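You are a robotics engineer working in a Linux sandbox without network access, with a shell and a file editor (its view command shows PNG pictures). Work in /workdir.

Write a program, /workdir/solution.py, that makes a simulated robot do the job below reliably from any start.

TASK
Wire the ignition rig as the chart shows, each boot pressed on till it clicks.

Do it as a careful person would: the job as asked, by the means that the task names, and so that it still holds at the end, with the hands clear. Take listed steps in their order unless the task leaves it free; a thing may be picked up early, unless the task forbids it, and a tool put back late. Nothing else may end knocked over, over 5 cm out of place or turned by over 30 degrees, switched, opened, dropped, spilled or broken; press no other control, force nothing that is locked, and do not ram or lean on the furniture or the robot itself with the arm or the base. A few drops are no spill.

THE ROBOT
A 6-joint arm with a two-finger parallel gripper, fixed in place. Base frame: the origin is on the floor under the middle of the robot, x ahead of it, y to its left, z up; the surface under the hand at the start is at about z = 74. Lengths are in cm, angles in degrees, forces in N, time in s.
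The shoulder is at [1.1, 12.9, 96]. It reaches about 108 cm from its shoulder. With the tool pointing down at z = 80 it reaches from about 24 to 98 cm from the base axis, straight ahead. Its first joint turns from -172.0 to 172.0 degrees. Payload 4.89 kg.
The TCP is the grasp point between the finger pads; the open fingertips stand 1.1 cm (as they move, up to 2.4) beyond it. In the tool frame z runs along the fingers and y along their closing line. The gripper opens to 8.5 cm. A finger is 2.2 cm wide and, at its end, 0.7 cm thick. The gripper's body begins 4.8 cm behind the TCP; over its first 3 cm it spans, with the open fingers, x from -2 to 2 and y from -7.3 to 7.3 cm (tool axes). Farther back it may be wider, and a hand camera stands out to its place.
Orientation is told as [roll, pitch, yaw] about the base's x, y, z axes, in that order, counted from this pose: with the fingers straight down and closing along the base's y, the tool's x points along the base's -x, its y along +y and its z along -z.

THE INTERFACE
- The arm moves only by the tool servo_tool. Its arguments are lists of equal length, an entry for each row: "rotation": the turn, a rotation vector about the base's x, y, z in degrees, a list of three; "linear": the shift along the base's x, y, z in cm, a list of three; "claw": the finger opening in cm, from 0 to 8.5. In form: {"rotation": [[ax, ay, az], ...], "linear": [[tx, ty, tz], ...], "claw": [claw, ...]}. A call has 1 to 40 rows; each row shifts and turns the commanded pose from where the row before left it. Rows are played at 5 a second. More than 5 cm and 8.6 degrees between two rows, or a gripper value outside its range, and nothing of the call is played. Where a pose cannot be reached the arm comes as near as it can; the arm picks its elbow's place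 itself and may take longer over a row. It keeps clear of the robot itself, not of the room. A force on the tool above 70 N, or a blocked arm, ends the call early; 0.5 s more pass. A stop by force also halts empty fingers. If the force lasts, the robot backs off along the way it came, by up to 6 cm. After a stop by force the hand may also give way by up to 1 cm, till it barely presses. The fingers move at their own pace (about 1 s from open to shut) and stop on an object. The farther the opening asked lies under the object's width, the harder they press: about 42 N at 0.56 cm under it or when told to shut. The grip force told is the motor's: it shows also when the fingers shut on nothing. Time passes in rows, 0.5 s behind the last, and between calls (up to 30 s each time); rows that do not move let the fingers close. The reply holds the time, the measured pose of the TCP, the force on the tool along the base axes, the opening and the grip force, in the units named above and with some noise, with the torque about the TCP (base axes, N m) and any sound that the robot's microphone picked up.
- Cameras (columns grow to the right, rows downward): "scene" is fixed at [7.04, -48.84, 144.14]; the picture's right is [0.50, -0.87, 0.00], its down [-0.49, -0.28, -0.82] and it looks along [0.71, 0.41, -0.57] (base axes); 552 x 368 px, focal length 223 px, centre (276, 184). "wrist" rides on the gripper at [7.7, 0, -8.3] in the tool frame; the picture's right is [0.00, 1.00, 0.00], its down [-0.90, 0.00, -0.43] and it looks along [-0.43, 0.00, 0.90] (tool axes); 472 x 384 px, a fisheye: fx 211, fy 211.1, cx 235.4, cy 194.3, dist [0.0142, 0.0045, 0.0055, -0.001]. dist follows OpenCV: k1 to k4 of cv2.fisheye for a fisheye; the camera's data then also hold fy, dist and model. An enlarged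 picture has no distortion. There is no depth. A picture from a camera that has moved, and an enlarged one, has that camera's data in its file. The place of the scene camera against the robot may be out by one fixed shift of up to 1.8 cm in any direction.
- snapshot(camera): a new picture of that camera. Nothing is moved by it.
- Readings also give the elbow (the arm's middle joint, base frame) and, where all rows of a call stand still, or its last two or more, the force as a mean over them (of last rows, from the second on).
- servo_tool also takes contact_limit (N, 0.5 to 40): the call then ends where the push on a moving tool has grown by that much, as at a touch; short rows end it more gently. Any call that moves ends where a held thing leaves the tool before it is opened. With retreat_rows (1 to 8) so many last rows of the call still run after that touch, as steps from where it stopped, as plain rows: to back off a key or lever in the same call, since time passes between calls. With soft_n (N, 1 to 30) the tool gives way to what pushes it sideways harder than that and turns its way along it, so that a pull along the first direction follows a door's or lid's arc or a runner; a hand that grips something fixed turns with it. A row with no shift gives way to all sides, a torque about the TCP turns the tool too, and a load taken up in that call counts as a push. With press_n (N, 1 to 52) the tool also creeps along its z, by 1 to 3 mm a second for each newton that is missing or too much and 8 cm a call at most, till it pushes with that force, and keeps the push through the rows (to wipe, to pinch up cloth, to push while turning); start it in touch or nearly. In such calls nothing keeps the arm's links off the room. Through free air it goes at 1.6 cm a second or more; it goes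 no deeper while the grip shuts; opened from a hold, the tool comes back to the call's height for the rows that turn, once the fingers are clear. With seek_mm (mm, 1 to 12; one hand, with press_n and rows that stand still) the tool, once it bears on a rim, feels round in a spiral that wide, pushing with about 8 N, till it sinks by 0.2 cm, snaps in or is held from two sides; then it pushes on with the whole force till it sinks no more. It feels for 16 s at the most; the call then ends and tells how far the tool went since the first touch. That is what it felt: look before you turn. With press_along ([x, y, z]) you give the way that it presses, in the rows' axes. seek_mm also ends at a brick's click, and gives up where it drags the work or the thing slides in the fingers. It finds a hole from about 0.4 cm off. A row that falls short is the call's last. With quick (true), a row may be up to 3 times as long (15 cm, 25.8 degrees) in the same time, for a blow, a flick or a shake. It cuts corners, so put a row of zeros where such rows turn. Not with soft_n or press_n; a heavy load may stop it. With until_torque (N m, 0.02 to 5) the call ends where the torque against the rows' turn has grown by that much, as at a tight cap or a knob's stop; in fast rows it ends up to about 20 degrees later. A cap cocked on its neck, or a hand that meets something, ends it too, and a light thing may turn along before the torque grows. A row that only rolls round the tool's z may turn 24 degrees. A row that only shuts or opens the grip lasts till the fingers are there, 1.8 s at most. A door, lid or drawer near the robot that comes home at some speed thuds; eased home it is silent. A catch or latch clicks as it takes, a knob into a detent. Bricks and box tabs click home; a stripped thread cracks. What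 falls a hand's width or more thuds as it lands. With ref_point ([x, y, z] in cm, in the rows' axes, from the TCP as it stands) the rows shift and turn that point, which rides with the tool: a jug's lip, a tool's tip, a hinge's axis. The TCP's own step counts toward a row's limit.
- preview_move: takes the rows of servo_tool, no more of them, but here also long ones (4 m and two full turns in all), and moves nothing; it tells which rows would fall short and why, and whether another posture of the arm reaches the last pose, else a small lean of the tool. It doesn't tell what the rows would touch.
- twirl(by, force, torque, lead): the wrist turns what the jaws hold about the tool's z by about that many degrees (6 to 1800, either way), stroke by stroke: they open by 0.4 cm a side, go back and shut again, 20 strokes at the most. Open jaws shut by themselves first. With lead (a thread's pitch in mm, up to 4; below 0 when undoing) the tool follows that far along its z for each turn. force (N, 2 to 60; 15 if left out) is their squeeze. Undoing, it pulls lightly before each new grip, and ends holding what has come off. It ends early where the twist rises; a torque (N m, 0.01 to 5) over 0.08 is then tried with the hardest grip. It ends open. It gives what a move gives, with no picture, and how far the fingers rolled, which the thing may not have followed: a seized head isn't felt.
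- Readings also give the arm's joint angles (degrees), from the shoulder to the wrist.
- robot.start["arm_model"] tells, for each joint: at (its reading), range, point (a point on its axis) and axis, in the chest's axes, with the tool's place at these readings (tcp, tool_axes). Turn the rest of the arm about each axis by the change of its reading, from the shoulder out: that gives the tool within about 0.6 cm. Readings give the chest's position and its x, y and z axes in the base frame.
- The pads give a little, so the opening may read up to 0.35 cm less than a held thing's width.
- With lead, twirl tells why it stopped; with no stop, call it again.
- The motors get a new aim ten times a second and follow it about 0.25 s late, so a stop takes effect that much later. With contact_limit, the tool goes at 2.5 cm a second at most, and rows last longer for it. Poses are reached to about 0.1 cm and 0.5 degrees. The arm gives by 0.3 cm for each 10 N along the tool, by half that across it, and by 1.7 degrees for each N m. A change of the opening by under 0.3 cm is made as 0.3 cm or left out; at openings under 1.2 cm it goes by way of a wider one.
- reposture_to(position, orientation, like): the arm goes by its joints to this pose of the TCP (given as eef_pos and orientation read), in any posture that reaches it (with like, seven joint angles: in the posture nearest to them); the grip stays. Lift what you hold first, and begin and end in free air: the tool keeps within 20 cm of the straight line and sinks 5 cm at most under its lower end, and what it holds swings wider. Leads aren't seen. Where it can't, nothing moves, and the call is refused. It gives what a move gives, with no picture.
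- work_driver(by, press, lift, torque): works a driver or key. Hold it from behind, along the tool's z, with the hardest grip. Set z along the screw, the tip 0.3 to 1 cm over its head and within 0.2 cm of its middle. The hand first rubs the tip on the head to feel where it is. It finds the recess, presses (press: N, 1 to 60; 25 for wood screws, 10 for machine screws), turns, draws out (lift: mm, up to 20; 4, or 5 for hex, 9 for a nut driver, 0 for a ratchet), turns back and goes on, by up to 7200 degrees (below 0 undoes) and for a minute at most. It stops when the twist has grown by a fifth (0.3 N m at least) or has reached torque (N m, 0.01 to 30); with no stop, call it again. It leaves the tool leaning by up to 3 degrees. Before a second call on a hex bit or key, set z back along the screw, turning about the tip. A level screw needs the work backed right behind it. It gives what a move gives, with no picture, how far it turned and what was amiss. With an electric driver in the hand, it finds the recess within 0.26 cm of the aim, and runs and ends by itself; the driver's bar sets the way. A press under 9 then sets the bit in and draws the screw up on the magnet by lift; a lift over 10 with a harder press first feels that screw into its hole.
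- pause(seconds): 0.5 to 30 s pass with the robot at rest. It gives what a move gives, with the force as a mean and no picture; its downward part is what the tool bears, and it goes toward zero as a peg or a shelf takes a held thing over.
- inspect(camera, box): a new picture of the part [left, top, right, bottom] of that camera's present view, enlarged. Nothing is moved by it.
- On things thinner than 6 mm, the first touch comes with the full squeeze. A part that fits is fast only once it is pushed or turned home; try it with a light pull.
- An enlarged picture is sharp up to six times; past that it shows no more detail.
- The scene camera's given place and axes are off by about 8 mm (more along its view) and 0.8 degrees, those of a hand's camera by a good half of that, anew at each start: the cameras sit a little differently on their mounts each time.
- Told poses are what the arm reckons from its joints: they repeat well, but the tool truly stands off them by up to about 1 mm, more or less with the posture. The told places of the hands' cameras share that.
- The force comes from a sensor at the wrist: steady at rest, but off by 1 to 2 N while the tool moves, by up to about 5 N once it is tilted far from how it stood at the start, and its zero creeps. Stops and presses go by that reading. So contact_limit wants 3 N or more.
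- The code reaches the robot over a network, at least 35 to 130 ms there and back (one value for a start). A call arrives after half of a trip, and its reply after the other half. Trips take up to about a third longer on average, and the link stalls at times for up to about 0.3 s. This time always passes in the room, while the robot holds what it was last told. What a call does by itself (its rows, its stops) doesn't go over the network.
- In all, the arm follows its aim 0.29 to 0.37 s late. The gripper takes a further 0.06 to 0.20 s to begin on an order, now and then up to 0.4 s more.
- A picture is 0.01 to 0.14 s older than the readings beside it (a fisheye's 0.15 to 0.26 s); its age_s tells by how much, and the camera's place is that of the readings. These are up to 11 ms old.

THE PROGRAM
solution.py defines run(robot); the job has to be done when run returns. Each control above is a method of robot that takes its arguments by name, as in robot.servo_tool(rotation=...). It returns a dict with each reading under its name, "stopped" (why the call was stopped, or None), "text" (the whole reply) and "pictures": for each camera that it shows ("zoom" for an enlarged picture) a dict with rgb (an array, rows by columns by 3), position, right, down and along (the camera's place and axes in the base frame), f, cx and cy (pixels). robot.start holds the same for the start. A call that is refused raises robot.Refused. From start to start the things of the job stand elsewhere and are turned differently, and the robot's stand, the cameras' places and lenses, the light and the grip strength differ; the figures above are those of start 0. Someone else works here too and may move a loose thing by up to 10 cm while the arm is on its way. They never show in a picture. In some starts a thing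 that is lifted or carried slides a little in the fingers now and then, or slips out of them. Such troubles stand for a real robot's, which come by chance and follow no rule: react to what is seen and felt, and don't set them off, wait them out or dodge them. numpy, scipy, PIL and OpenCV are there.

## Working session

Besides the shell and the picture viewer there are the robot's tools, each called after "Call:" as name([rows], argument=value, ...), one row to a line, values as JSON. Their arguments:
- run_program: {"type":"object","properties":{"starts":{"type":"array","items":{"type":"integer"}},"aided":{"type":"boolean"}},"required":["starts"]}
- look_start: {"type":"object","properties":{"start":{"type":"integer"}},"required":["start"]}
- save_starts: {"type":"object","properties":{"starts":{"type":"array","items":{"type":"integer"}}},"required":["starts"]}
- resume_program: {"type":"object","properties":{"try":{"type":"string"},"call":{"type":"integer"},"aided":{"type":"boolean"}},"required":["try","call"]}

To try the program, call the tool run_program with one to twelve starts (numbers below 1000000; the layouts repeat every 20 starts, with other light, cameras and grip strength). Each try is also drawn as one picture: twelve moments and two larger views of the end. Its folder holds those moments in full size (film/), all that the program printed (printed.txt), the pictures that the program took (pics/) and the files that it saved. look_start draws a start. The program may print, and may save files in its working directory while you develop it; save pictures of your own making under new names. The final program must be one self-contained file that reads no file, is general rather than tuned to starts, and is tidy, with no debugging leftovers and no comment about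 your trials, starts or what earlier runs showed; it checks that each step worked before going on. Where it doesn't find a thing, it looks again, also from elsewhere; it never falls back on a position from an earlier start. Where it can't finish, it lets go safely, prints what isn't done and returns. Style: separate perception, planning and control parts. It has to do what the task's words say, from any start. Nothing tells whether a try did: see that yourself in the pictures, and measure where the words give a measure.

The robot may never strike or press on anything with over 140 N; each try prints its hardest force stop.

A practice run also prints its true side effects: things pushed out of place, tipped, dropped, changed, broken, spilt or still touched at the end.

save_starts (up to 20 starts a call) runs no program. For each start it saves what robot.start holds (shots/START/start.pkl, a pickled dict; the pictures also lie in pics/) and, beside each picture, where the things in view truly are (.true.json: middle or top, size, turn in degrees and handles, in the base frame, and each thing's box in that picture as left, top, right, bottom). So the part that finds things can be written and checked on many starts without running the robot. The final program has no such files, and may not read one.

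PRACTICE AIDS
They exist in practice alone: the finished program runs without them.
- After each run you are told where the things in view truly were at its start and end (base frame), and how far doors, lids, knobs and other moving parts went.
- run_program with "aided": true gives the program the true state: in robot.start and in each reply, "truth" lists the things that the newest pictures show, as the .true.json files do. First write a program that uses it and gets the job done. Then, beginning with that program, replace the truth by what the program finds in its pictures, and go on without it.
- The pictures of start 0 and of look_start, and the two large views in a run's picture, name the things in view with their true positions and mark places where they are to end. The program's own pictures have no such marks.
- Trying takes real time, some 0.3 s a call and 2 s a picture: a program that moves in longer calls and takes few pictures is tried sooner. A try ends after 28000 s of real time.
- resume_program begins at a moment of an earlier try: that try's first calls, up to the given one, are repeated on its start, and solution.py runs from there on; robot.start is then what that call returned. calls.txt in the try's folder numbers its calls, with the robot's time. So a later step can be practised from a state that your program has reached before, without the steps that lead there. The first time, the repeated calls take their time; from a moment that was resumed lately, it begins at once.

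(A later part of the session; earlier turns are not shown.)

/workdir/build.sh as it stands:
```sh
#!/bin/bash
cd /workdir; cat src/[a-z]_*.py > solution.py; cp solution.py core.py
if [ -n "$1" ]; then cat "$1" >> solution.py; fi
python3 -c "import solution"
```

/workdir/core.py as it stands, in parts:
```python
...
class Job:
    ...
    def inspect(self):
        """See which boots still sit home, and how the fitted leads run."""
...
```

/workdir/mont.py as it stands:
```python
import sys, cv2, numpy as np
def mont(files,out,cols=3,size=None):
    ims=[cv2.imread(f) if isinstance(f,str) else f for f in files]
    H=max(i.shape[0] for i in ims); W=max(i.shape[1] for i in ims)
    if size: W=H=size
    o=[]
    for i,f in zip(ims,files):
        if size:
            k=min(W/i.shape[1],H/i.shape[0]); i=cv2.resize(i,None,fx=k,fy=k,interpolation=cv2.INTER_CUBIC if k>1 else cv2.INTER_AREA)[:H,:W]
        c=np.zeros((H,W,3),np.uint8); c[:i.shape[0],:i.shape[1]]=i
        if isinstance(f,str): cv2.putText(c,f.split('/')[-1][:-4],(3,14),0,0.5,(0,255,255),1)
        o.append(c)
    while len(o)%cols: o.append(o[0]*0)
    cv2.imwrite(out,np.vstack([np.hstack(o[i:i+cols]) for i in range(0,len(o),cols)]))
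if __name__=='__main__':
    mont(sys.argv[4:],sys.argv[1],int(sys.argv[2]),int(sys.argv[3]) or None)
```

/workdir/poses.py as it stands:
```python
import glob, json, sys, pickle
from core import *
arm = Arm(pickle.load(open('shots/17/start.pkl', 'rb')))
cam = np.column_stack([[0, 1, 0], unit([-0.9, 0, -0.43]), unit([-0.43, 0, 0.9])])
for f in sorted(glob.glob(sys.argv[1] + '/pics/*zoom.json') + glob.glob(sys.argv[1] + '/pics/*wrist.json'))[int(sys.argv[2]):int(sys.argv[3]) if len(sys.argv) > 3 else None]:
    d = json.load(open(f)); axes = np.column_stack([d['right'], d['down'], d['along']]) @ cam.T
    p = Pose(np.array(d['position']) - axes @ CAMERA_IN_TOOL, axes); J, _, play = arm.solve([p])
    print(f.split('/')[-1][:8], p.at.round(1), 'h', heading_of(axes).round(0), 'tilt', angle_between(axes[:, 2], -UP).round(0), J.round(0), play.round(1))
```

View /workdir/runs/043_start210/film.png

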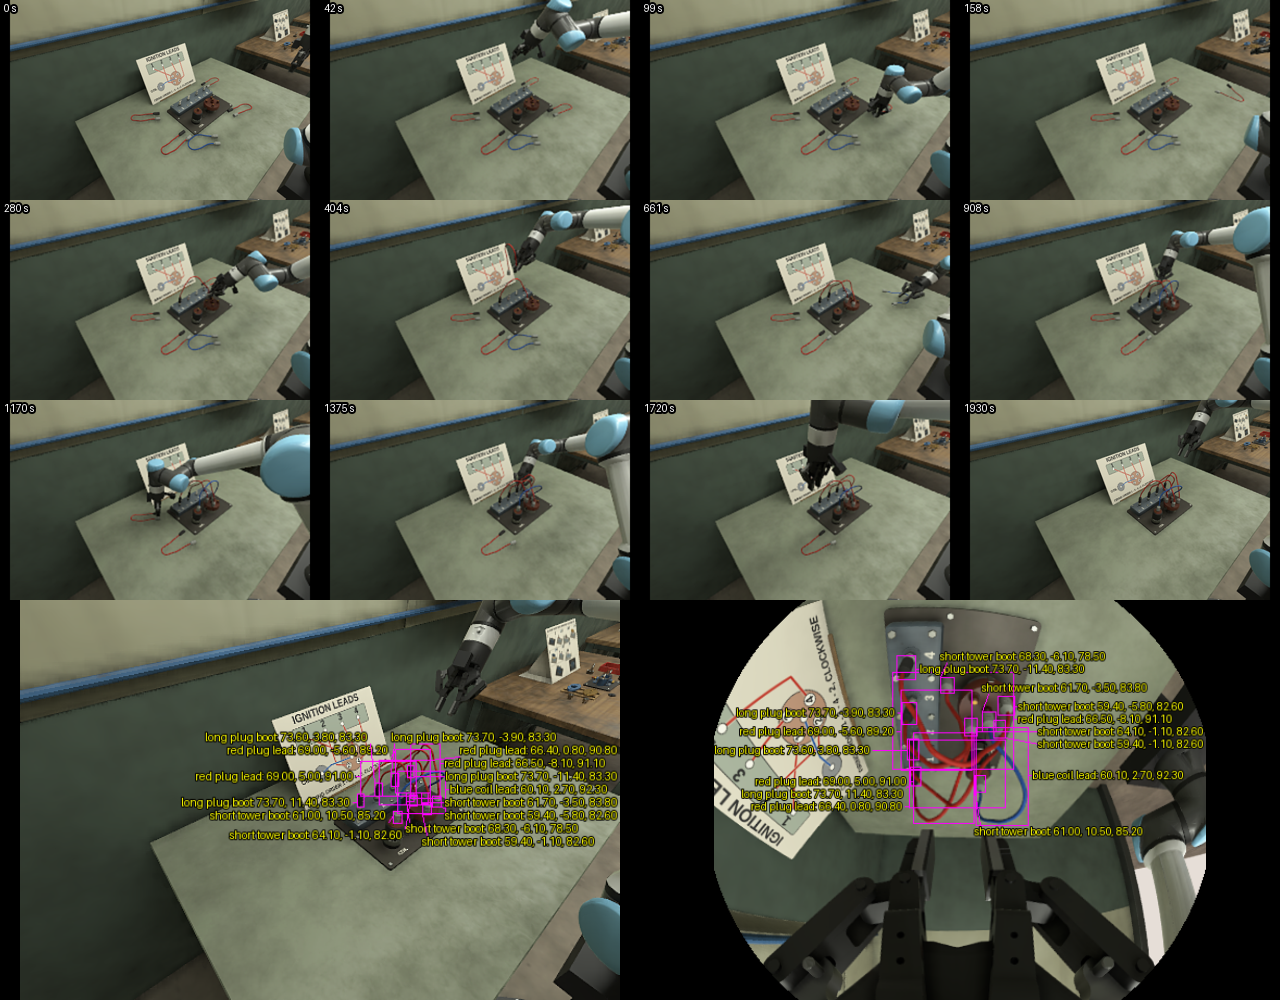

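```bash
cd /workdir; python3 poses.py runs/043_start210 95 | cut -c1-52 | sed 's/  */ /g' | awk '{print}' | paste - - | head -70
```

```text
480_zoom [ 54.1 -3.1 107.6] h 15.0 tilt 33.0 [[-32.	483_zoom [ 59.8 -10.6 107.5] h 60.0 tilt 33.0 [[ -40
486_zoom [ 70.2 -11.5 107.5] h 110.0 tilt 33.0 [[ -3	489_wris [ 58.5 31.5 112.1] h 0.0 tilt 5.0 [[19. 12
492_wris [ 58.6 -31.5 112. ] h 0.0 tilt 5.0 [[-45. 	495_zoom [ 74.9 30.3 103.5] h 6.0 tilt 18.0 [[ 14. 
498_zoom [ 78.8 23.4 103.5] h 52.0 tilt 18.0 [[ 3.	501_zoom [ 86.3 21.3 103.5] h 97.0 tilt 18.0 [[ 0.
507_zoom [76.2 26.2 81.6] h 55.0 tilt 0.0 [[ 10. 45	520_zoom [ 42.8 14.1 103.5] h -97.0 tilt 18.0 [[ 12
523_zoom [ 32. 5.9 103.5] h -8.0 tilt 18.0 [[-22.	526_zoom [ 40.2 -5. 103.4] h 82.0 tilt 18.0 [[ -43
532_zoom [49.8 -1.9 80.6] h 80.0 tilt 36.0 [[ -39. 	546_zoom [ 58.5 -31.4 103.4] h -144.0 tilt 18.0 [[-3
550_zoom [ 45.6 -29.2 103.4] h -54.0 tilt 18.0 [[-52	553_zoom [ 43.3 -42.2 103.6] h 36.0 tilt 18.0 [[ -70
557_zoom [ 41.8 -36.8 79.4] h -82.0 tilt 54.0 [[-67	563_zoom [ 41. -32.8 76.3] h -82.0 tilt 53.0 [[-66
569_zoom [73.8 -5.2 88.5] h 105.0 tilt 35.0 [[ -25. 	581_zoom [ 57. -0.6 103.5] h -19.0 tilt 43.0 [[-14
584_zoom [ 58.2 -11.3 103.5] h 31.0 tilt 43.0 [[-46.	587_zoom [ 65. -17.1 103.5] h 71.0 tilt 43.0 [[ -44
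591_zoom [ 59.8 10.8 107.6] h -60.0 tilt 33.0 [[ 10	594_zoom [ 54.2 3.3 107.6] h -15.0 tilt 33.0 [[-11
597_zoom [ 55.2 -6.2 107.6] h 30.0 tilt 33.0 [[-38.	600_zoom [ 63.8 -12.2 107.6] h 80.0 tilt 33.0 [[ -37
604_zoom [ 60.3 -2.3 103.5] h -25.0 tilt 31.0 [[-14	607_zoom [ 54. -12.5 103.4] h 24.0 tilt 43.0 [[-51.
610_zoom [ 63.9 -21. 103.5] h 74.0 tilt 43.0 [[ -47	614_zoom [ 54.2 3.3 107.7] h -15.0 tilt 33.0 [[-11
617_zoom [ 55.3 -6.1 107.5] h 30.0 tilt 33.0 [[-38.	620_zoom [ 62.8 -11.9 107.5] h 75.0 tilt 33.0 [[ -38
623_zoom [ 73.1 -10.1 107.6] h 125.0 tilt 33.0 [[ -2	626_zoom [ 77.1 6.4 103.3] h -125.0 tilt 43.0 [[ 
629_zoom [ 66.9 9.2 103.5] h -86.0 tilt 43.0 [[ 11	633_zoom [ 59.1 -18.7 103.5] h 54.0 tilt 43.0 [[ -51
637_zoom [ 62.8 11.9 107.6] h -75.0 tilt 33.0 [[ 12	640_zoom [ 55.3 6.3 107.5] h -30.0 tilt 33.0 [[ -1
643_zoom [ 54.1 -3.2 107.6] h 15.0 tilt 33.0 [[-33.	646_zoom [ 60.8 -11.2 107.5] h 65.0 tilt 33.0 [[ -39
649_zoom [ 69.6 9.2 103.5] h -96.0 tilt 43.0 [[ 10	652_zoom [ 57. -16.8 103.6] h 45.0 tilt 43.0 [[-52.
655_zoom [ 66.6 -21.5 103.5] h 84.0 tilt 43.0 [[ -44	660_zoom [ 57.3 8.8 107.7] h -44.0 tilt 33.0 [[ 6
663_zoom [5.360e+01 1.000e-01 1.075e+02] h -0.0 tilt	666_zoom [ 57.3 -8.7 107.6] h 45.0 tilt 33.0 [[-40.
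669_zoom [ 67.1 -12.2 107.6] h 95.0 tilt 33.0 [[ -34	672_zoom [ 65.7 8.9 103.5] h -81.0 tilt 43.0 [[ 11
675_zoom [ 60.3 -19.4 103.5] h 59.0 tilt 43.0 [[ -50	678_zoom [ 70.5 -21.3 103.5] h 99.0 tilt 43.0 [[ -39
682_zoom [ 55.5 6.2 107.7] h -30.0 tilt 33.0 [[ -1	685_zoom [ 54.1 -3.1 107.6] h 15.0 tilt 33.0 [[-32.
688_zoom [ 59.8 -10.6 107.5] h 60.0 tilt 33.0 [[ -40	691_zoom [ 70.2 -11.6 107.5] h 110.0 tilt 33.0 [[ -3
695_wris [ 58.6 31.6 112. ] h 0.0 tilt 5.0 [[19. 12	698_wris [ 58.6 -31.5 112. ] h 0.0 tilt 5.0 [[-45. 
701_zoom [ 51.1 39.9 103.4] h -58.0 tilt 18.0 [[ 36	704_zoom [ 47.7 25.9 103.5] h 31.0 tilt 18.0 [[ 13.
707_zoom [ 61.5 22.5 103.4] h 122.0 tilt 18.0 [[ 	712_zoom [59.8 28.2 79.1] h 92.0 tilt 56.0 [[ 32. 4
718_zoom [60. 24.2 76.3] h 92.0 tilt 56.0 [[ 29. 5	726_zoom [ 73.5 -12.8 88.5] h 90.0 tilt 35.0 [[ -32
738_zoom [ 56.4 -9. 103.5] h -10.0 tilt 43.0 [[-33	741_zoom [ 59.1 -19.6 103.5] h 40.0 tilt 43.0 [[-52.
744_zoom [ 66.9 -24. 103.4] h 80.0 tilt 42.0 [[ -46	749_zoom [ 65.9 -15.3 84.5] h 49.0 tilt 48.0 [[-45.
753_zoom [ 68.6 -12.7 81.2] h 49.0 tilt 48.0 [[-41.	756_zoom [58.1 -6.2 87.5] h 15.0 tilt 37.0 [[-35. 1
767_zoom [ 57.3 8.8 107.5] h -45.0 tilt 33.0 [[ 6	770_zoom [ 53.7 0. 107.6] h -0.0 tilt 33.0 [[-23.
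773_zoom [ 57.3 -8.7 107.5] h 45.0 tilt 33.0 [[-40.	776_zoom [ 67.1 -12.2 107.5] h 95.0 tilt 33.0 [[ -34
```

```bash
cd /workdir && p=runs/043_start210/pics; ls $p/*.png | sed 's/.*\///; s/_.*//' | tr '\n' ' ' | cut -c250-520; python3 mont.py m1.png 5 300 $(for n in 495 501 507 520 523 526 532 546 550 553 557 563 569 581 584 587 591 594 597 600; do echo $p/${n}_zoom.png; done); sed -n '375,480p' runs/043_start210/calls.txt | awk '{printf "%s:%s:%s ", $1,$2,substr($4,1,4)}'
```

```text
30 333 336 342 348 352 362 365 368 371 375 378 381 384 387 392 398 408 415 418 421 424 427 430 433 437 440 443 446 449 454 458 466 477 480 483 486 489 492 495 498 501 507 520 523 526 532 546 550 553 557 563 569 581 584 587 591 594 597 600 604 607 610 614 617 620 623 626 
375:934.1:paus 376:934.1:insp 377:942.3:serv 378:943.3:paus 379:943.5:insp 380:947.0:serv 381:948.0:paus 382:948.1:insp 383:951.5:serv 384:952.6:paus 385:952.6:insp 386:982.8:serv 387:983.9:paus 388:983.9:snap 389:988.8:serv 390:989.9:paus 391:989.9:snap 392:995.4:serv 393:996.4:paus 394:996.6:insp 395:1000.1:serv 396:1001.2:paus 397:1001.2:insp 398:1004.7:serv 399:1006.0:paus 400:1006.0:insp 401:1011.7:serv 402:1015.6:serv 403:1025.0:serv 404:1026.1:paus 405:1026.2:insp 406:1029.0:serv 407:1030.9:serv 408:1032.0:paus 409:1032.0:insp 410:1042.5:serv 411:1044.2:serv 412:1047.7:serv 413:1060.0:serv 414:1066.1:serv 415:1067.2:paus 416:1067.2:insp 417:1068.7:paus 418:1074.1:serv 419:1081.0:serv 420:1091.7:serv 421:1094.1:serv 422:1104.7:serv 423:1108.8:serv 424:1114.6:serv 425:1115.6:paus 426:1115.7:insp 427:1118.0:serv 428:1119.0:paus 429:1119.0:insp 430:1121.3:serv 431:1122.4:paus 432:1122.5:insp 433:1124.9:serv 434:1126.0:paus 435:1126.0:insp 436:1133.5:serv 437:1134.5:paus 438:1134.6:snap 439:1139.3:serv 440:1140.4:paus 441:1140.4:snap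 442:1145.4:serv 443:1146.5:paus 444:1146.5:insp 445:1148.8:serv 446:1149.9:paus 447:1149.9:insp 448:1152.2:serv 449:1153.3:paus 450:1153.3:insp 451:1158.5:serv 452:1161.1:serv 453:1170.0:serv 454:1171.0:paus 455:1171.1:insp 456:1174.0:serv 457:1175.8:serv 458:1186.0:serv 459:1187.3:serv 460:1196.7:serv 461:1202.1:serv 462:1203.6:serv 463:1206.5:serv 464:1214.5:serv 465:1215.8:serv 466:1217.7:serv 467:1218.7:paus 468:1218.8:insp 469:1222.2:serv 470:1223.3:paus 471:1223.3:insp 472:1226.8:serv 473:1227.9:paus 474:1227.9:insp 475:1237.6:serv 476:1239.3:serv 477:1248.5:serv 478:1249.6:paus 479:1249.6:insp 480:1252.5:serv 
```

View /workdir/m1.png

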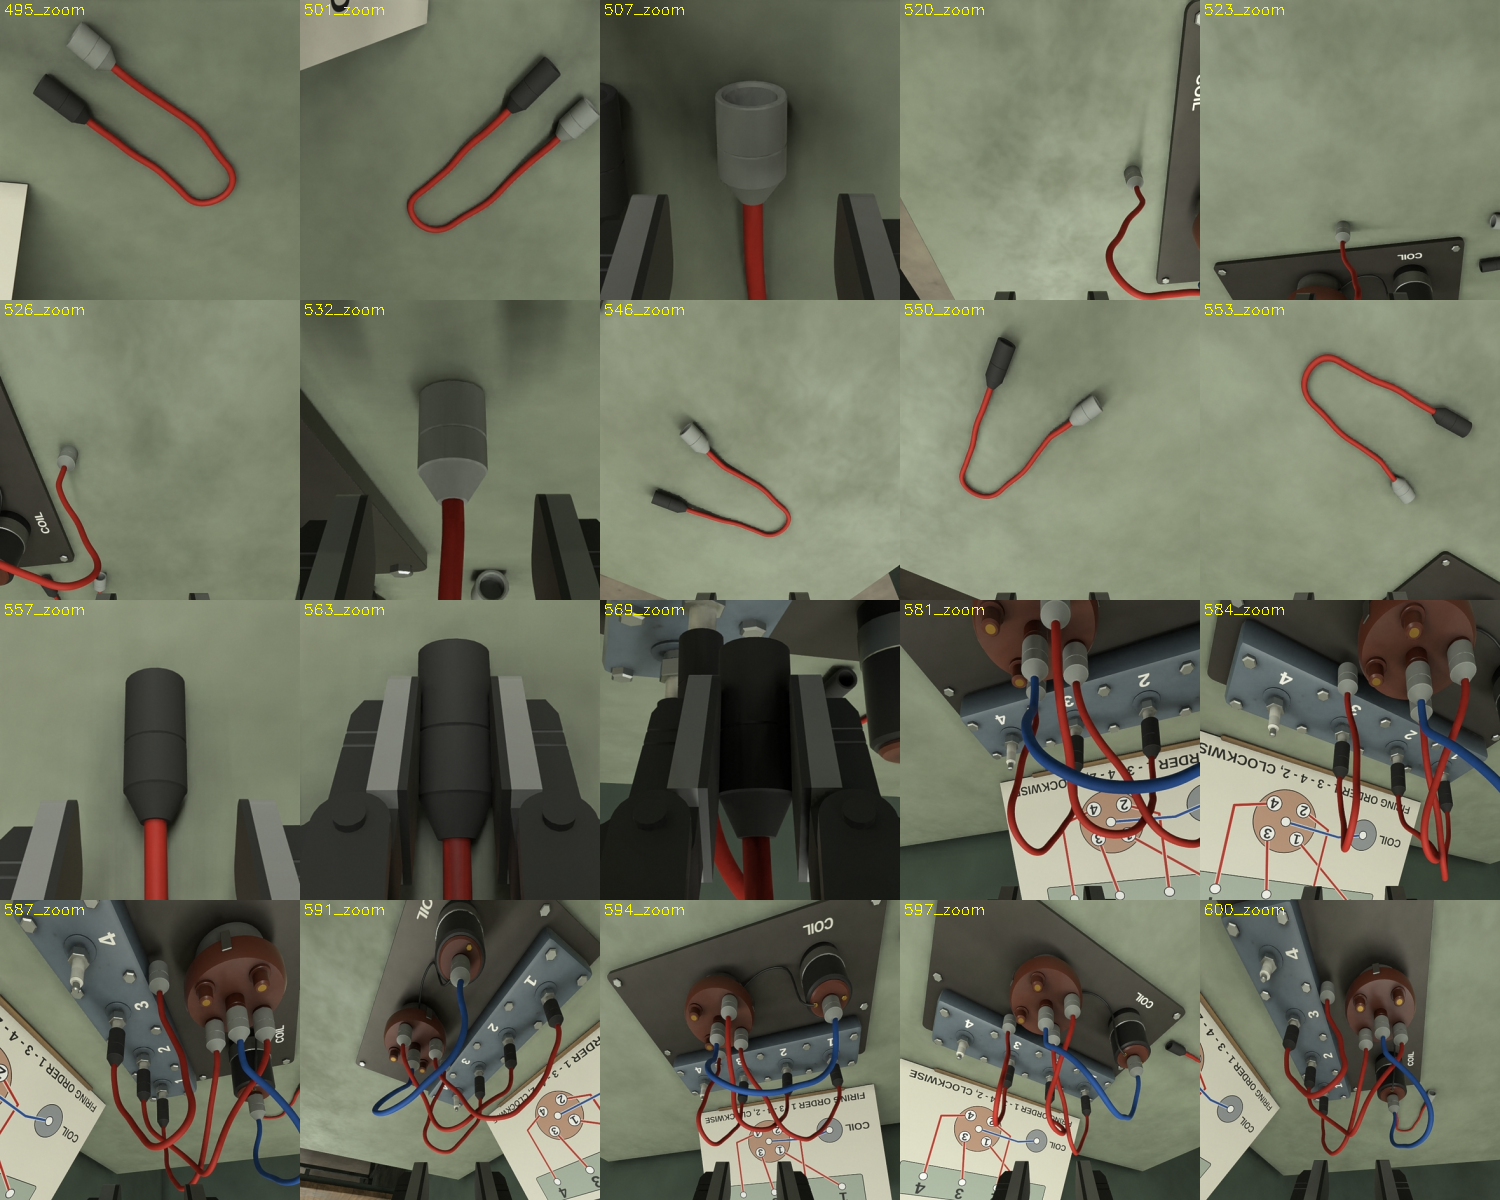

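```bash
cd /workdir && for r in 210 202 219; do echo == $r; python3 poses.py runs/043_start$r 0 | cut -c1-52 | sed 's/  */ /g; s/_zoom//; s/_wris/w/; s/ tilt / t/; s/ \[\[.*//; s/\.0 / /g; s/\[ /[/' | awk '{z=$4; gsub(/\]/,"",z); if (z+0 < 95 || $1 ~ /w/) printf "%s; ", $0}' | cut -c1-2400; echo; done
```

```text
== 210
000w [38.1 -28. 105.2] h 0 t0.0; 004w [62. -8. 114.] h 0 t0.0; 039w [58.6 31.6 112. ] h -0 t5.0; 043w [58.5 -31.5 112.1] h 0 t5.0; 062 [49. -11.2 81.7] h -100 t0.0; 092 [44.4 -53.6 79.4] h 146 t54.0; 097 [47.6 -55.9 76.5] h 146 t54.0; 105 [73.9 13. 88.5] h -105 t37.0; 132 [67.2 16.6 84.7] h -69 t46.0; 138 [68.9 13.4 81.3] h -69 t46.0; 142 [62.9 -2.1 87.4] h 45 t37.0; 166w [58.6 31.4 112. ] h 0 t5.0; 169w [58.6 -31.4 112. ] h 0 t5.0; 185 [82.3 -27.6 79.9] h -87 t47.0; 192 [82.1 -23.8 76.5] h -87 t47.0; 200 [73.5 2.2 88.3] h 90 t43.0; 225 [80.6 -0.4 84.5] h 121 t47.0; 230 [78.3 2.6 81.1] h 121 t47.0; 234 [57.9 -1. 87.4] h 0 t37.0; 259w [58.6 31.5 112. ] h 0 t5.0; 262w [58.5 -31.5 112. ] h -0 t5.0; 277 [47.5 10.8 81.7] h 50 t0.0; 305 [44.6 -34.7 79.6] h -110 t51.0; 311 [45.8 -31.1 76.5] h -111 t52.0; 317 [60. 9.2 89.8] h 60 t38.0; 342 [51.2 14.8 82. ] h -20 t58.0; 348 [55.3 13.4 79.3] h -20 t58.0; 352 [61.3 -4.7 88.4] h 90 t49.0; 375w [58.5 31.6 112.1] h 0 t5.0; 378w [58.5 -31.4 111.9] h 0 t5.0; 392 [59.9 28. 79.4] h 90 t53.0; 398 [60. 24.2 76.5] h 90 t53.0; 408 [73.9 -5.3 88.6] h 105 t36.0; 437w [58.7 31.6 112. ] h -0 t5.0; 440w [58.4 -31.6 112. ] h -0 t5.0; 454 [60. 27.9 79.9] h 91 t47.0; 458 [60. 24.3 76.5] h 90 t47.0; 466 [74. -5.6 88.4] h 105 t45.0; 489w [58.5 31.5 112.1] h 0 t5.0; 492w [58.6 -31.5 112. ] h 0 t5.0; 507 [76.2 26.2 81.6] h 55 t0.0; 532 [49.8 -1.9 80.6] h 80 t36.0; 557 [41.8 -36.8 79.4] h -82 t54.0; 563 [41. -32.8 76.3] h -82 t53.0; 569 [73.8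 -5.2 88.5] h 105 t35.0; 695w [58.6 31.6 112. ] h 0 t5.0; 698w [58.6 -31.5 112. ] h 0 t5.0; 712 [59.8 28.2 79.1] h 92 t56.0; 718 [60. 24.2 76.3] h 92 t56.0; 726 [73.5 -12.8 88.5] h 90 t35.0; 749 [65.9 -15.3 84.5] h 49 t48.0; 753 [68.6 -12.7 81.2] h 49 t48.0; 756 [58.1 -6.2 87.5] h 15 t37.0; 

== 202
000w [60.6 -3.8 105.9] h -0 t0.0; 004w [61.9 -7.9 113.9] h -0 t0.0; 039w [63.6 31.7 111.9] h -0 t5.0; 043w [63.6 -31.3 111.8] h 0 t5.0; 060 [72. 34.3 79.4] h 93 t54.0; 067 [72.1 30.2 76.4] h 93 t53.0; 082 [77.7 13.2 88.4] h -60 t37.0; 104 [82.4 28. 79.4] h 102 t53.0; 108 [83.2 24.3 76.5] h 102 t53.0; 117 [79.4 10.4 88.5] h 120 t35.0; 143 [74.4 5.1 84.9] h 89 t44.0; 149 [74.8 8.6 81.4] h 89 t44.0; 153 [68. -1.8 87.4] h 45 t36.0; 179w [63.5 31.6 111.8] h -0 t5.0; 183w [63.6 -31.2 111.9] h -0 t5.0; 197 [71.6 39. 82.2] h 82 t0.0; 224 [45.8 45.4 79. ] h -84 t58.0; 230 [45.5 49.5 76.3] h -84 t58.0; 237 [78.2 2.5 88.5] h 75 t37.0; 261 [83.1 -2.5 85.2] h 90 t41.0; 266 [82.3 0.7 81.3] h 90 t41.0; 270 [63.1 -0.7 87.5] h -15 t36.0; 295w [63.6 31.7 111.9] h -0 t5.0; 298w [63.6 -31.3 111.9] h -0 t5.0; 313 [56.6 19.3 79.6] h 64 t52.0; 319 [54.9 15.8 76.5] h 64 t52.0; 326 [64.5 11.6 89.9] h -30 t39.0; 351 [71.1 18.9 85.8] h -120 t50.0; 355 [69.2 15.6 82.6] h -120 t49.0; 360 [66.6 -4.4 88.5] h 90 t36.0; 395w [63.6 31.7 111.8] h -0 t5.0; 398w [63.6 -31.4 111.9] h -0 t5.0; 413 [56.8 -19.7 79.9] h -98 t47.0; 419 [57.3 -16. 76.5] h -98 t47.0; 427 [78.1 -5.2 88.3] h 75 t44.0; 451 [84.7 -2.1 85.6] h -119 t34.0; 455 [82.8 -4.1 81.4] h -119 t35.0; 460 [69.3 -6.8 87.3] h 105 t36.0; 483w [63.7 31.7 111.9] h -0 t5.0; 486w [63.5 -31.3 111.9] h -0 t5.0; 500 [72.8 -21.8 81.5] h -65 t0.0; 526 [53.2 -45.1 79.4] h 147 t53.0; 533 [56.6 -47.5 76.5] h 147 t53.0; 540 [78.6 -12.9 88.4] h 90 t37.0; 565 [84.9 -7.6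 85.3] h -110 t37.0; 569 [83.2 -10.1 81.3] h -110 t37.0; 573 [63.1 -5.9 87.4] h 15 t36.0; 

== 219
000w [55.1 -9. 111. ] h 0 t0.0; 004w [61.9 -8. 114. ] h 0 t0.0; 039w [58.4 26.5 111.9] h -0 t5.0; 043w [58.4 -36.5 111.9] h 0 t5.0; 062 [54.3 -21.4 79.3] h -56 t53.0; 069 [52. -18.1 76.3] h -56 t53.0; 084 [73.9 7.9 88.5] h -105 t36.0; 106 [77.5 25.1 79.4] h 104 t52.0; 113 [78.6 21.3 76.4] h 104 t53.0; 122 [72.7 7.7 88.4] h -60 t36.0; 147 [79. 13.1 84.6] h -121 t49.0; 154 [76.9 9.8 81.4] h -121 t49.0; 159 [62.9 -7. 87.4] h 45 t36.0; 197w [58.4 26.5 111.9] h 0 t5.0; 201w [58.4 -36.5 111.9] h -0 t5.0; 216 [71.9 -37.9 79.3] h -114 t53.0; 222 [73.6 -34.1 76.3] h -114 t53.0; 231 [73.8 -2.8 88.4] h 105 t37.0; 254 [79.8 -4.7 84.7] h 111 t44.0; 260 [78. -1.6 81.1] h 111 t44.0; 264 [57.9 -5.8 87.5] h -15 t36.0; 289w [58.5 26.4 111.9] h 0 t5.0; 292w [58.3 -36.4 112. ] h -0 t5.0; 308 [46.8 21. 79.4] h 85 t52.0; 314 [46.5 17.1 76.3] h 85 t52.0; 322 [60. 4.3 89.8] h 60 t39.0; 345 [52.6 11.1 85.8] h -29 t49.0; 351 [55.9 9.2 82.6] h -30 t50.0; 355 [61.4 -9.7 88.6] h 90 t37.0; 392w [58.5 26.5 111.9] h 0 t5.0; 395w [58.5 -36.5 111.8] h 0 t5.0; 410 [54. -20.3 79.7] h -58 t51.0; 416 [51.9 -17.1 76.5] h -58 t50.0; 424 [72.6 -10.2 88.5] h 60 t37.0; 449 [79.9 -8.4 85.5] h -129 t37.0; 455 [77.5 -10. 81.6] h -129 t37.0; 459 [64.1 -12.1 87.4] h 105 t37.0; 497w [58.5 26.5 111.9] h 0 t5.0; 500w [58.3 -36.6 111.9] h -0 t5.0; 513 [66.9 26.7 79.4] h 102 t53.0; 519 [67.6 22.8 76.3] h 102 t53.0; 527 [73.4 -18. 88.4] h 90 t38.0; 551 [65.9 -20.5 84.4] h 49 t48.0; 556 [68.6 -17.9 81.2] h 49 t48.0; 559 [58. -11. 87.4] h 15 t37.0; 
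```

```bash
cd /workdir && p=runs/043_start210/pics; q=runs/043_start202/pics; r=runs/043_start219/pics; ls $p/0[5-9]*.png $q/0[6-9]*.png $r/0[6-9]*.png | sed 's/.*start//; s/.pics//; s/_.*//' | tr '\n' ' '; python3 mont.py m1.png 5 300 $p/062_zoom.png $p/092_zoom.png $p/392_zoom.png $p/398_zoom.png $p/408_zoom.png $p/454_zoom.png $p/458_zoom.png $p/466_zoom.png $p/342_zoom.png $p/348_zoom.png $q/060_zoom.png $q/067_zoom.png $q/082_zoom.png $r/069_zoom.png $r/084_zoom.png; sed -n '45,75p' runs/043_start210/calls.txt | awk '{printf "%s:%s:%s ", $1,$2,substr($4,1,4)}'; echo; sed -n '48,75p' runs/043_start202/calls.txt | awk '{printf "%s:%s:%s ", $1,$2,substr($4,1,4)}'
```

```text
202/060 202/067 202/082 202/090 202/094 202/097 210/051 210/054 210/062 210/079 210/082 210/086 210/092 210/097 219/062 219/069 219/084 219/093 219/096 45:78.8:serv 46:84.5:serv 47:93.3:serv 48:94.3:paus 49:94.4:insp 50:97.3:serv 51:99.2:serv 52:109.3:serv 53:110.6:serv 54:117.8:serv 55:123.3:serv 56:124.9:serv 57:127.8:serv 58:130.9:serv 59:133.6:serv 60:134.7:paus 61:134.7:insp 62:138.2:serv 63:139.2:paus 64:139.3:insp 65:142.8:serv 66:143.8:paus 67:143.9:insp 68:149.3:serv 69:158.0:serv 70:161.7:serv 71:162.7:paus 72:162.8:insp 73:165.7:serv 74:167.5:serv 75:168.6:paus 
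48:90.9:insp 49:93.9:serv 50:95.0:serv 51:96.2:serv 52:98.0:serv 53:99.1:paus 54:99.1:insp 55:101.5:serv 56:103.0:serv 57:104.6:serv 58:107.1:serv 59:111.5:serv 60:115.1:serv 61:129.7:serv 62:135.8:serv 63:136.9:paus 64:136.9:insp 65:138.0:paus 66:139.8:serv 67:145.3:serv 68:146.7:serv 69:148.7:serv 70:149.8:paus 71:149.9:insp 72:153.4:serv 73:154.5:paus 74:154.6:insp 75:158.2:serv 
```

View /workdir/m1.png

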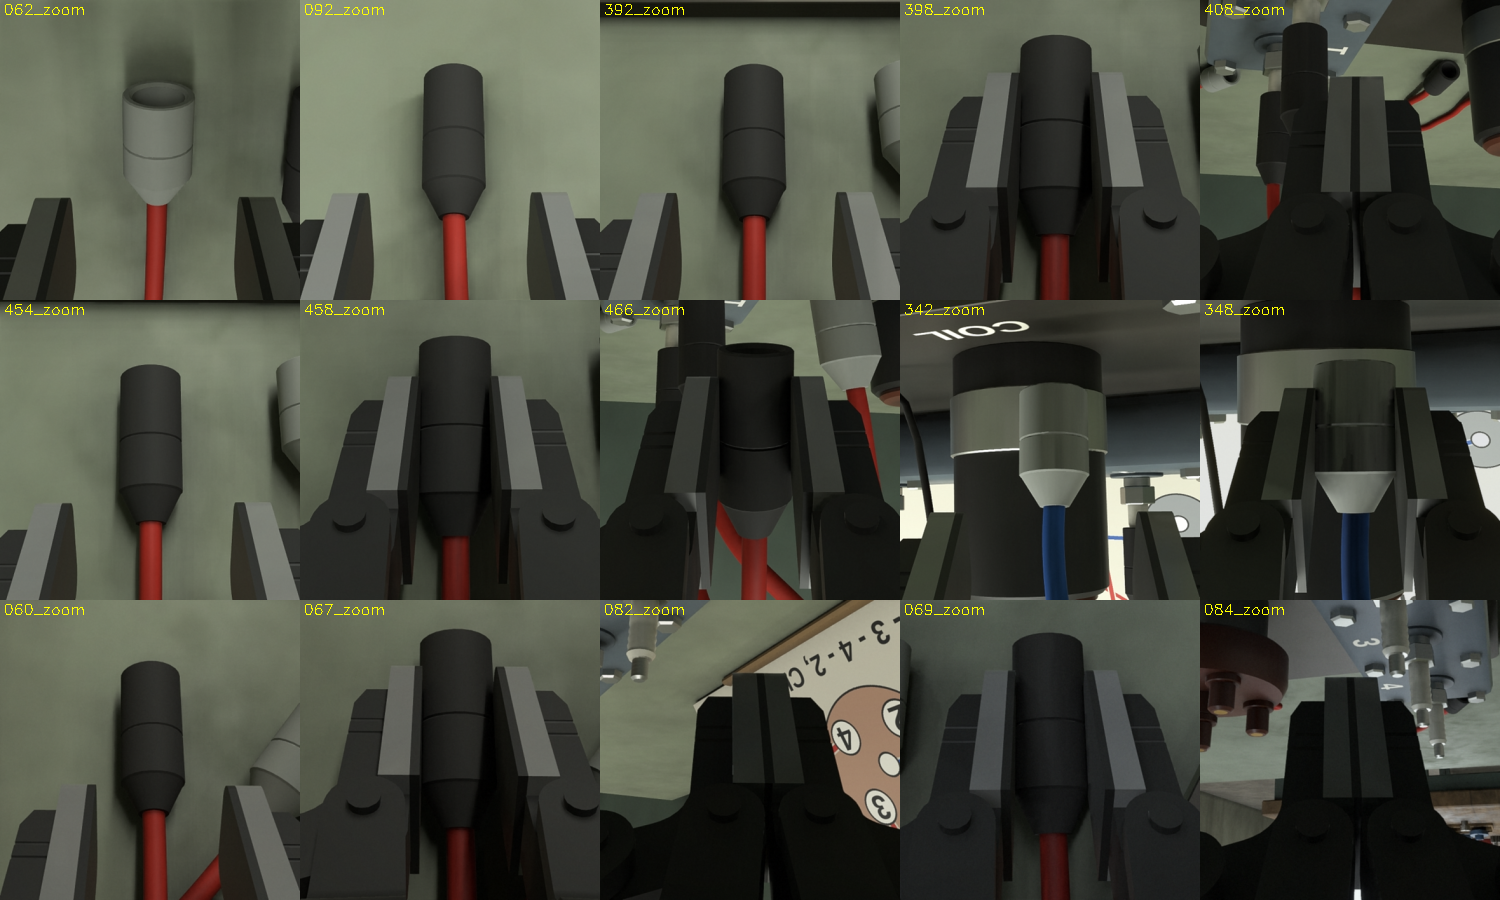

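```bash
cd /workdir && cat > dev_hang.py <<'EOF'


def run(robot):
    def show(tag):
        r = robot.snapshot(camera="scene")
        p = robot.pause(seconds=1)
        print(tag, p["eef_pos"], p["orientation"], p["opening"])
        at = np.array(p["eef_pos"])
        for t in r["truth"] if isinstance(r["truth"], list) else r["truth"]["things"]:
            if t["centre"][2] > 76 and (np.linalg.norm(np.array(t["centre"][:2]) - at[:2]) < 14) and t["centre"][1] > 13:
                print("  ", t["name"], np.round(np.array(t["centre"]) - at, 1), t.get("tilt"), np.round(np.array(t["corners"]) - at, 0).tolist() if "corners" in t else "")
        robot.inspect(camera="scene", box=[170, 40, 400, 270])
    show("up")
    op = robot.start["opening"]
    robot.servo_tool(rotation=[[0, 0, 0]] * 6, linear=[[-1.5, 1.5, 2]] * 5 + [[0, 0, 0]], claw=[0] * 6)
    show("higher")
EOF
./build.sh dev_hang.py; sed -n '455,468p' runs/043_start210/calls.txt; sed -n '490,530p' runs/043_start210/calls.txt | awk '{printf "%s:%s:%s ", $1,$2,substr($4,1,4)}'
```

```text
455 1171.1 s inspect
456 1174.0 s servo_tool
457 1175.8 s servo_tool
458 1186.0 s servo_tool
459 1187.3 s servo_tool
460 1196.7 s servo_tool
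461 1202.1 s servo_tool
462 1203.6 s servo_tool
463 1206.5 s servo_tool
464 1214.5 s servo_tool
465 1215.8 s servo_tool
466 1217.7 s servo_tool
467 1218.7 s pause
468 1218.8 s inspect
490:1294.6:serv 491:1298.2:serv 492:1299.3:paus 493:1299.4:insp 494:1302.8:serv 495:1303.9:paus 496:1303.9:insp 497:1307.4:serv 498:1308.5:paus 499:1308.5:insp 500:1314.6:serv 501:1322.9:serv 502:1324.0:paus 503:1324.0:insp 504:1327.0:serv 505:1328.0:serv 506:1329.1:serv 507:1331.0:serv 508:1332.0:paus 509:1332.0:insp 510:1336.7:serv 511:1340.2:serv 512:1359.0:serv 513:1365.0:serv 514:1366.0:paus 515:1366.1:insp 516:1368.0:serv 517:1369.0:serv 518:1370.1:paus 519:1375.2:serv 520:1376.9:serv 521:1379.8:serv 522:1385.3:serv 523:1386.6:serv 524:1390.9:serv 525:1391.9:paus 526:1392.0:insp 527:1394.5:serv 528:1395.5:paus 529:1395.6:insp 530:1397.7:serv 
```

Call:
resume_program(try="043_start210", call=459, aided=true)

```text
start 210: the program ran to its end; ended at 1192 s after 7 calls; force stops 0; side effects: ig lead a is still touched; picture: runs/044_start210/film.png
truly, at the start (base frame, cm): blue coil lead middle [50.7, 19.5, 74.5]; short tower boot middle [44.4, 13.8, 74.9], turned 85.0 degrees; short tower boot middle [47.8, 11.1, 74.9], turned 20.0 degrees; red plug lead middle [57.8, 31.4, 74.4]; short tower boot middle [55.7, 22.3, 74.9], turned 2.0 degrees; long plug boot middle [60.1, 22.8, 74.8], turned -89.0 degrees; red plug lead middle [83.5, 32.7, 74.4]; short tower boot middle [76.5, 26.4, 74.9], turned -119.0 degrees; long plug boot middle [80.4, 24.3, 74.8], turned -125.0 degrees; red plug lead middle [49.4, -20.8, 74.4]; short tower boot middle [49.1, -11.6, 74.9], turned -97.0 degrees; long plug boot middle [53.3, -12.9, 74.8], turned -50.0 degrees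; red plug lead middle [80.3, -31.3, 74.4]; short tower boot middle [77.7, -22.4, 74.9], turned -83.0 degrees; long plug boot middle [82.2, -22.7, 74.8], turned -36.0 degrees
truly, at the end (base frame, cm): blue coil lead middle [61.7, 2.3, 92.6]; short tower boot middle [61.7, -3.5, 83.8], turned -8.0 degrees; short tower boot middle [61.0, 10.5, 85.2], turned -121.0 degrees; red plug lead middle [57.0, 31.5, 74.4]; short tower boot middle [52.3, 22.8, 75.0], turned -14.0 degrees; long plug boot middle [60.2, 22.7, 74.9], turned 93.0 degrees; red plug lead middle [75.3, 41.6, 105.1]; short tower boot middle [69.0, 34.0, 111.8], turned -137.0 degrees; long plug boot middle [76.7, 37.0, 93.4], turned -50.0 degrees; red plug lead middle [69.0, 5.0, 91.0]; short tower boot middle [64.1, -1.1, 82.6], turned 9.0 degrees; long plug boot middle [73.7, 11.4, 83.3], turned -104.0 degrees; red plug lead middle [66.4, 0.8, 90.8]; short tower boot middle [59.4, -1.1, 82.6], turned -32.0 degrees; long plug boot middle [73.7, 3.8, 83.3], turned 89.0 degrees
up [76.26, 26.17, 103.51] [0.0, -0.4, 55.6] 1.84
   red plug lead [ 6.4  8.  -8.7] None [[1.0, 2.0, -2.0], [1.0, 2.0, -2.0], [9.0, 12.0, -10.0], [8.0, 13.0, -7.0]]
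   short tower boot [ 0.2  0.3 -1.7] 89 
   long plug boot [  8.    3.7 -20.8] 25 
higher [68.8, 33.68, 113.5] [0.0, -0.4, 55.6] 1.84
   red plug lead [ 6.6  8.  -8.2] None [[1.0, 2.0, -2.0], [1.0, 2.0, -2.0], [10.0, 12.0, -9.0], [8.0, 13.0, -7.0]]
   short tower boot [ 0.2  0.3 -1.7] 89 
   long plug boot [  7.9   3.4 -20. ] 27
```

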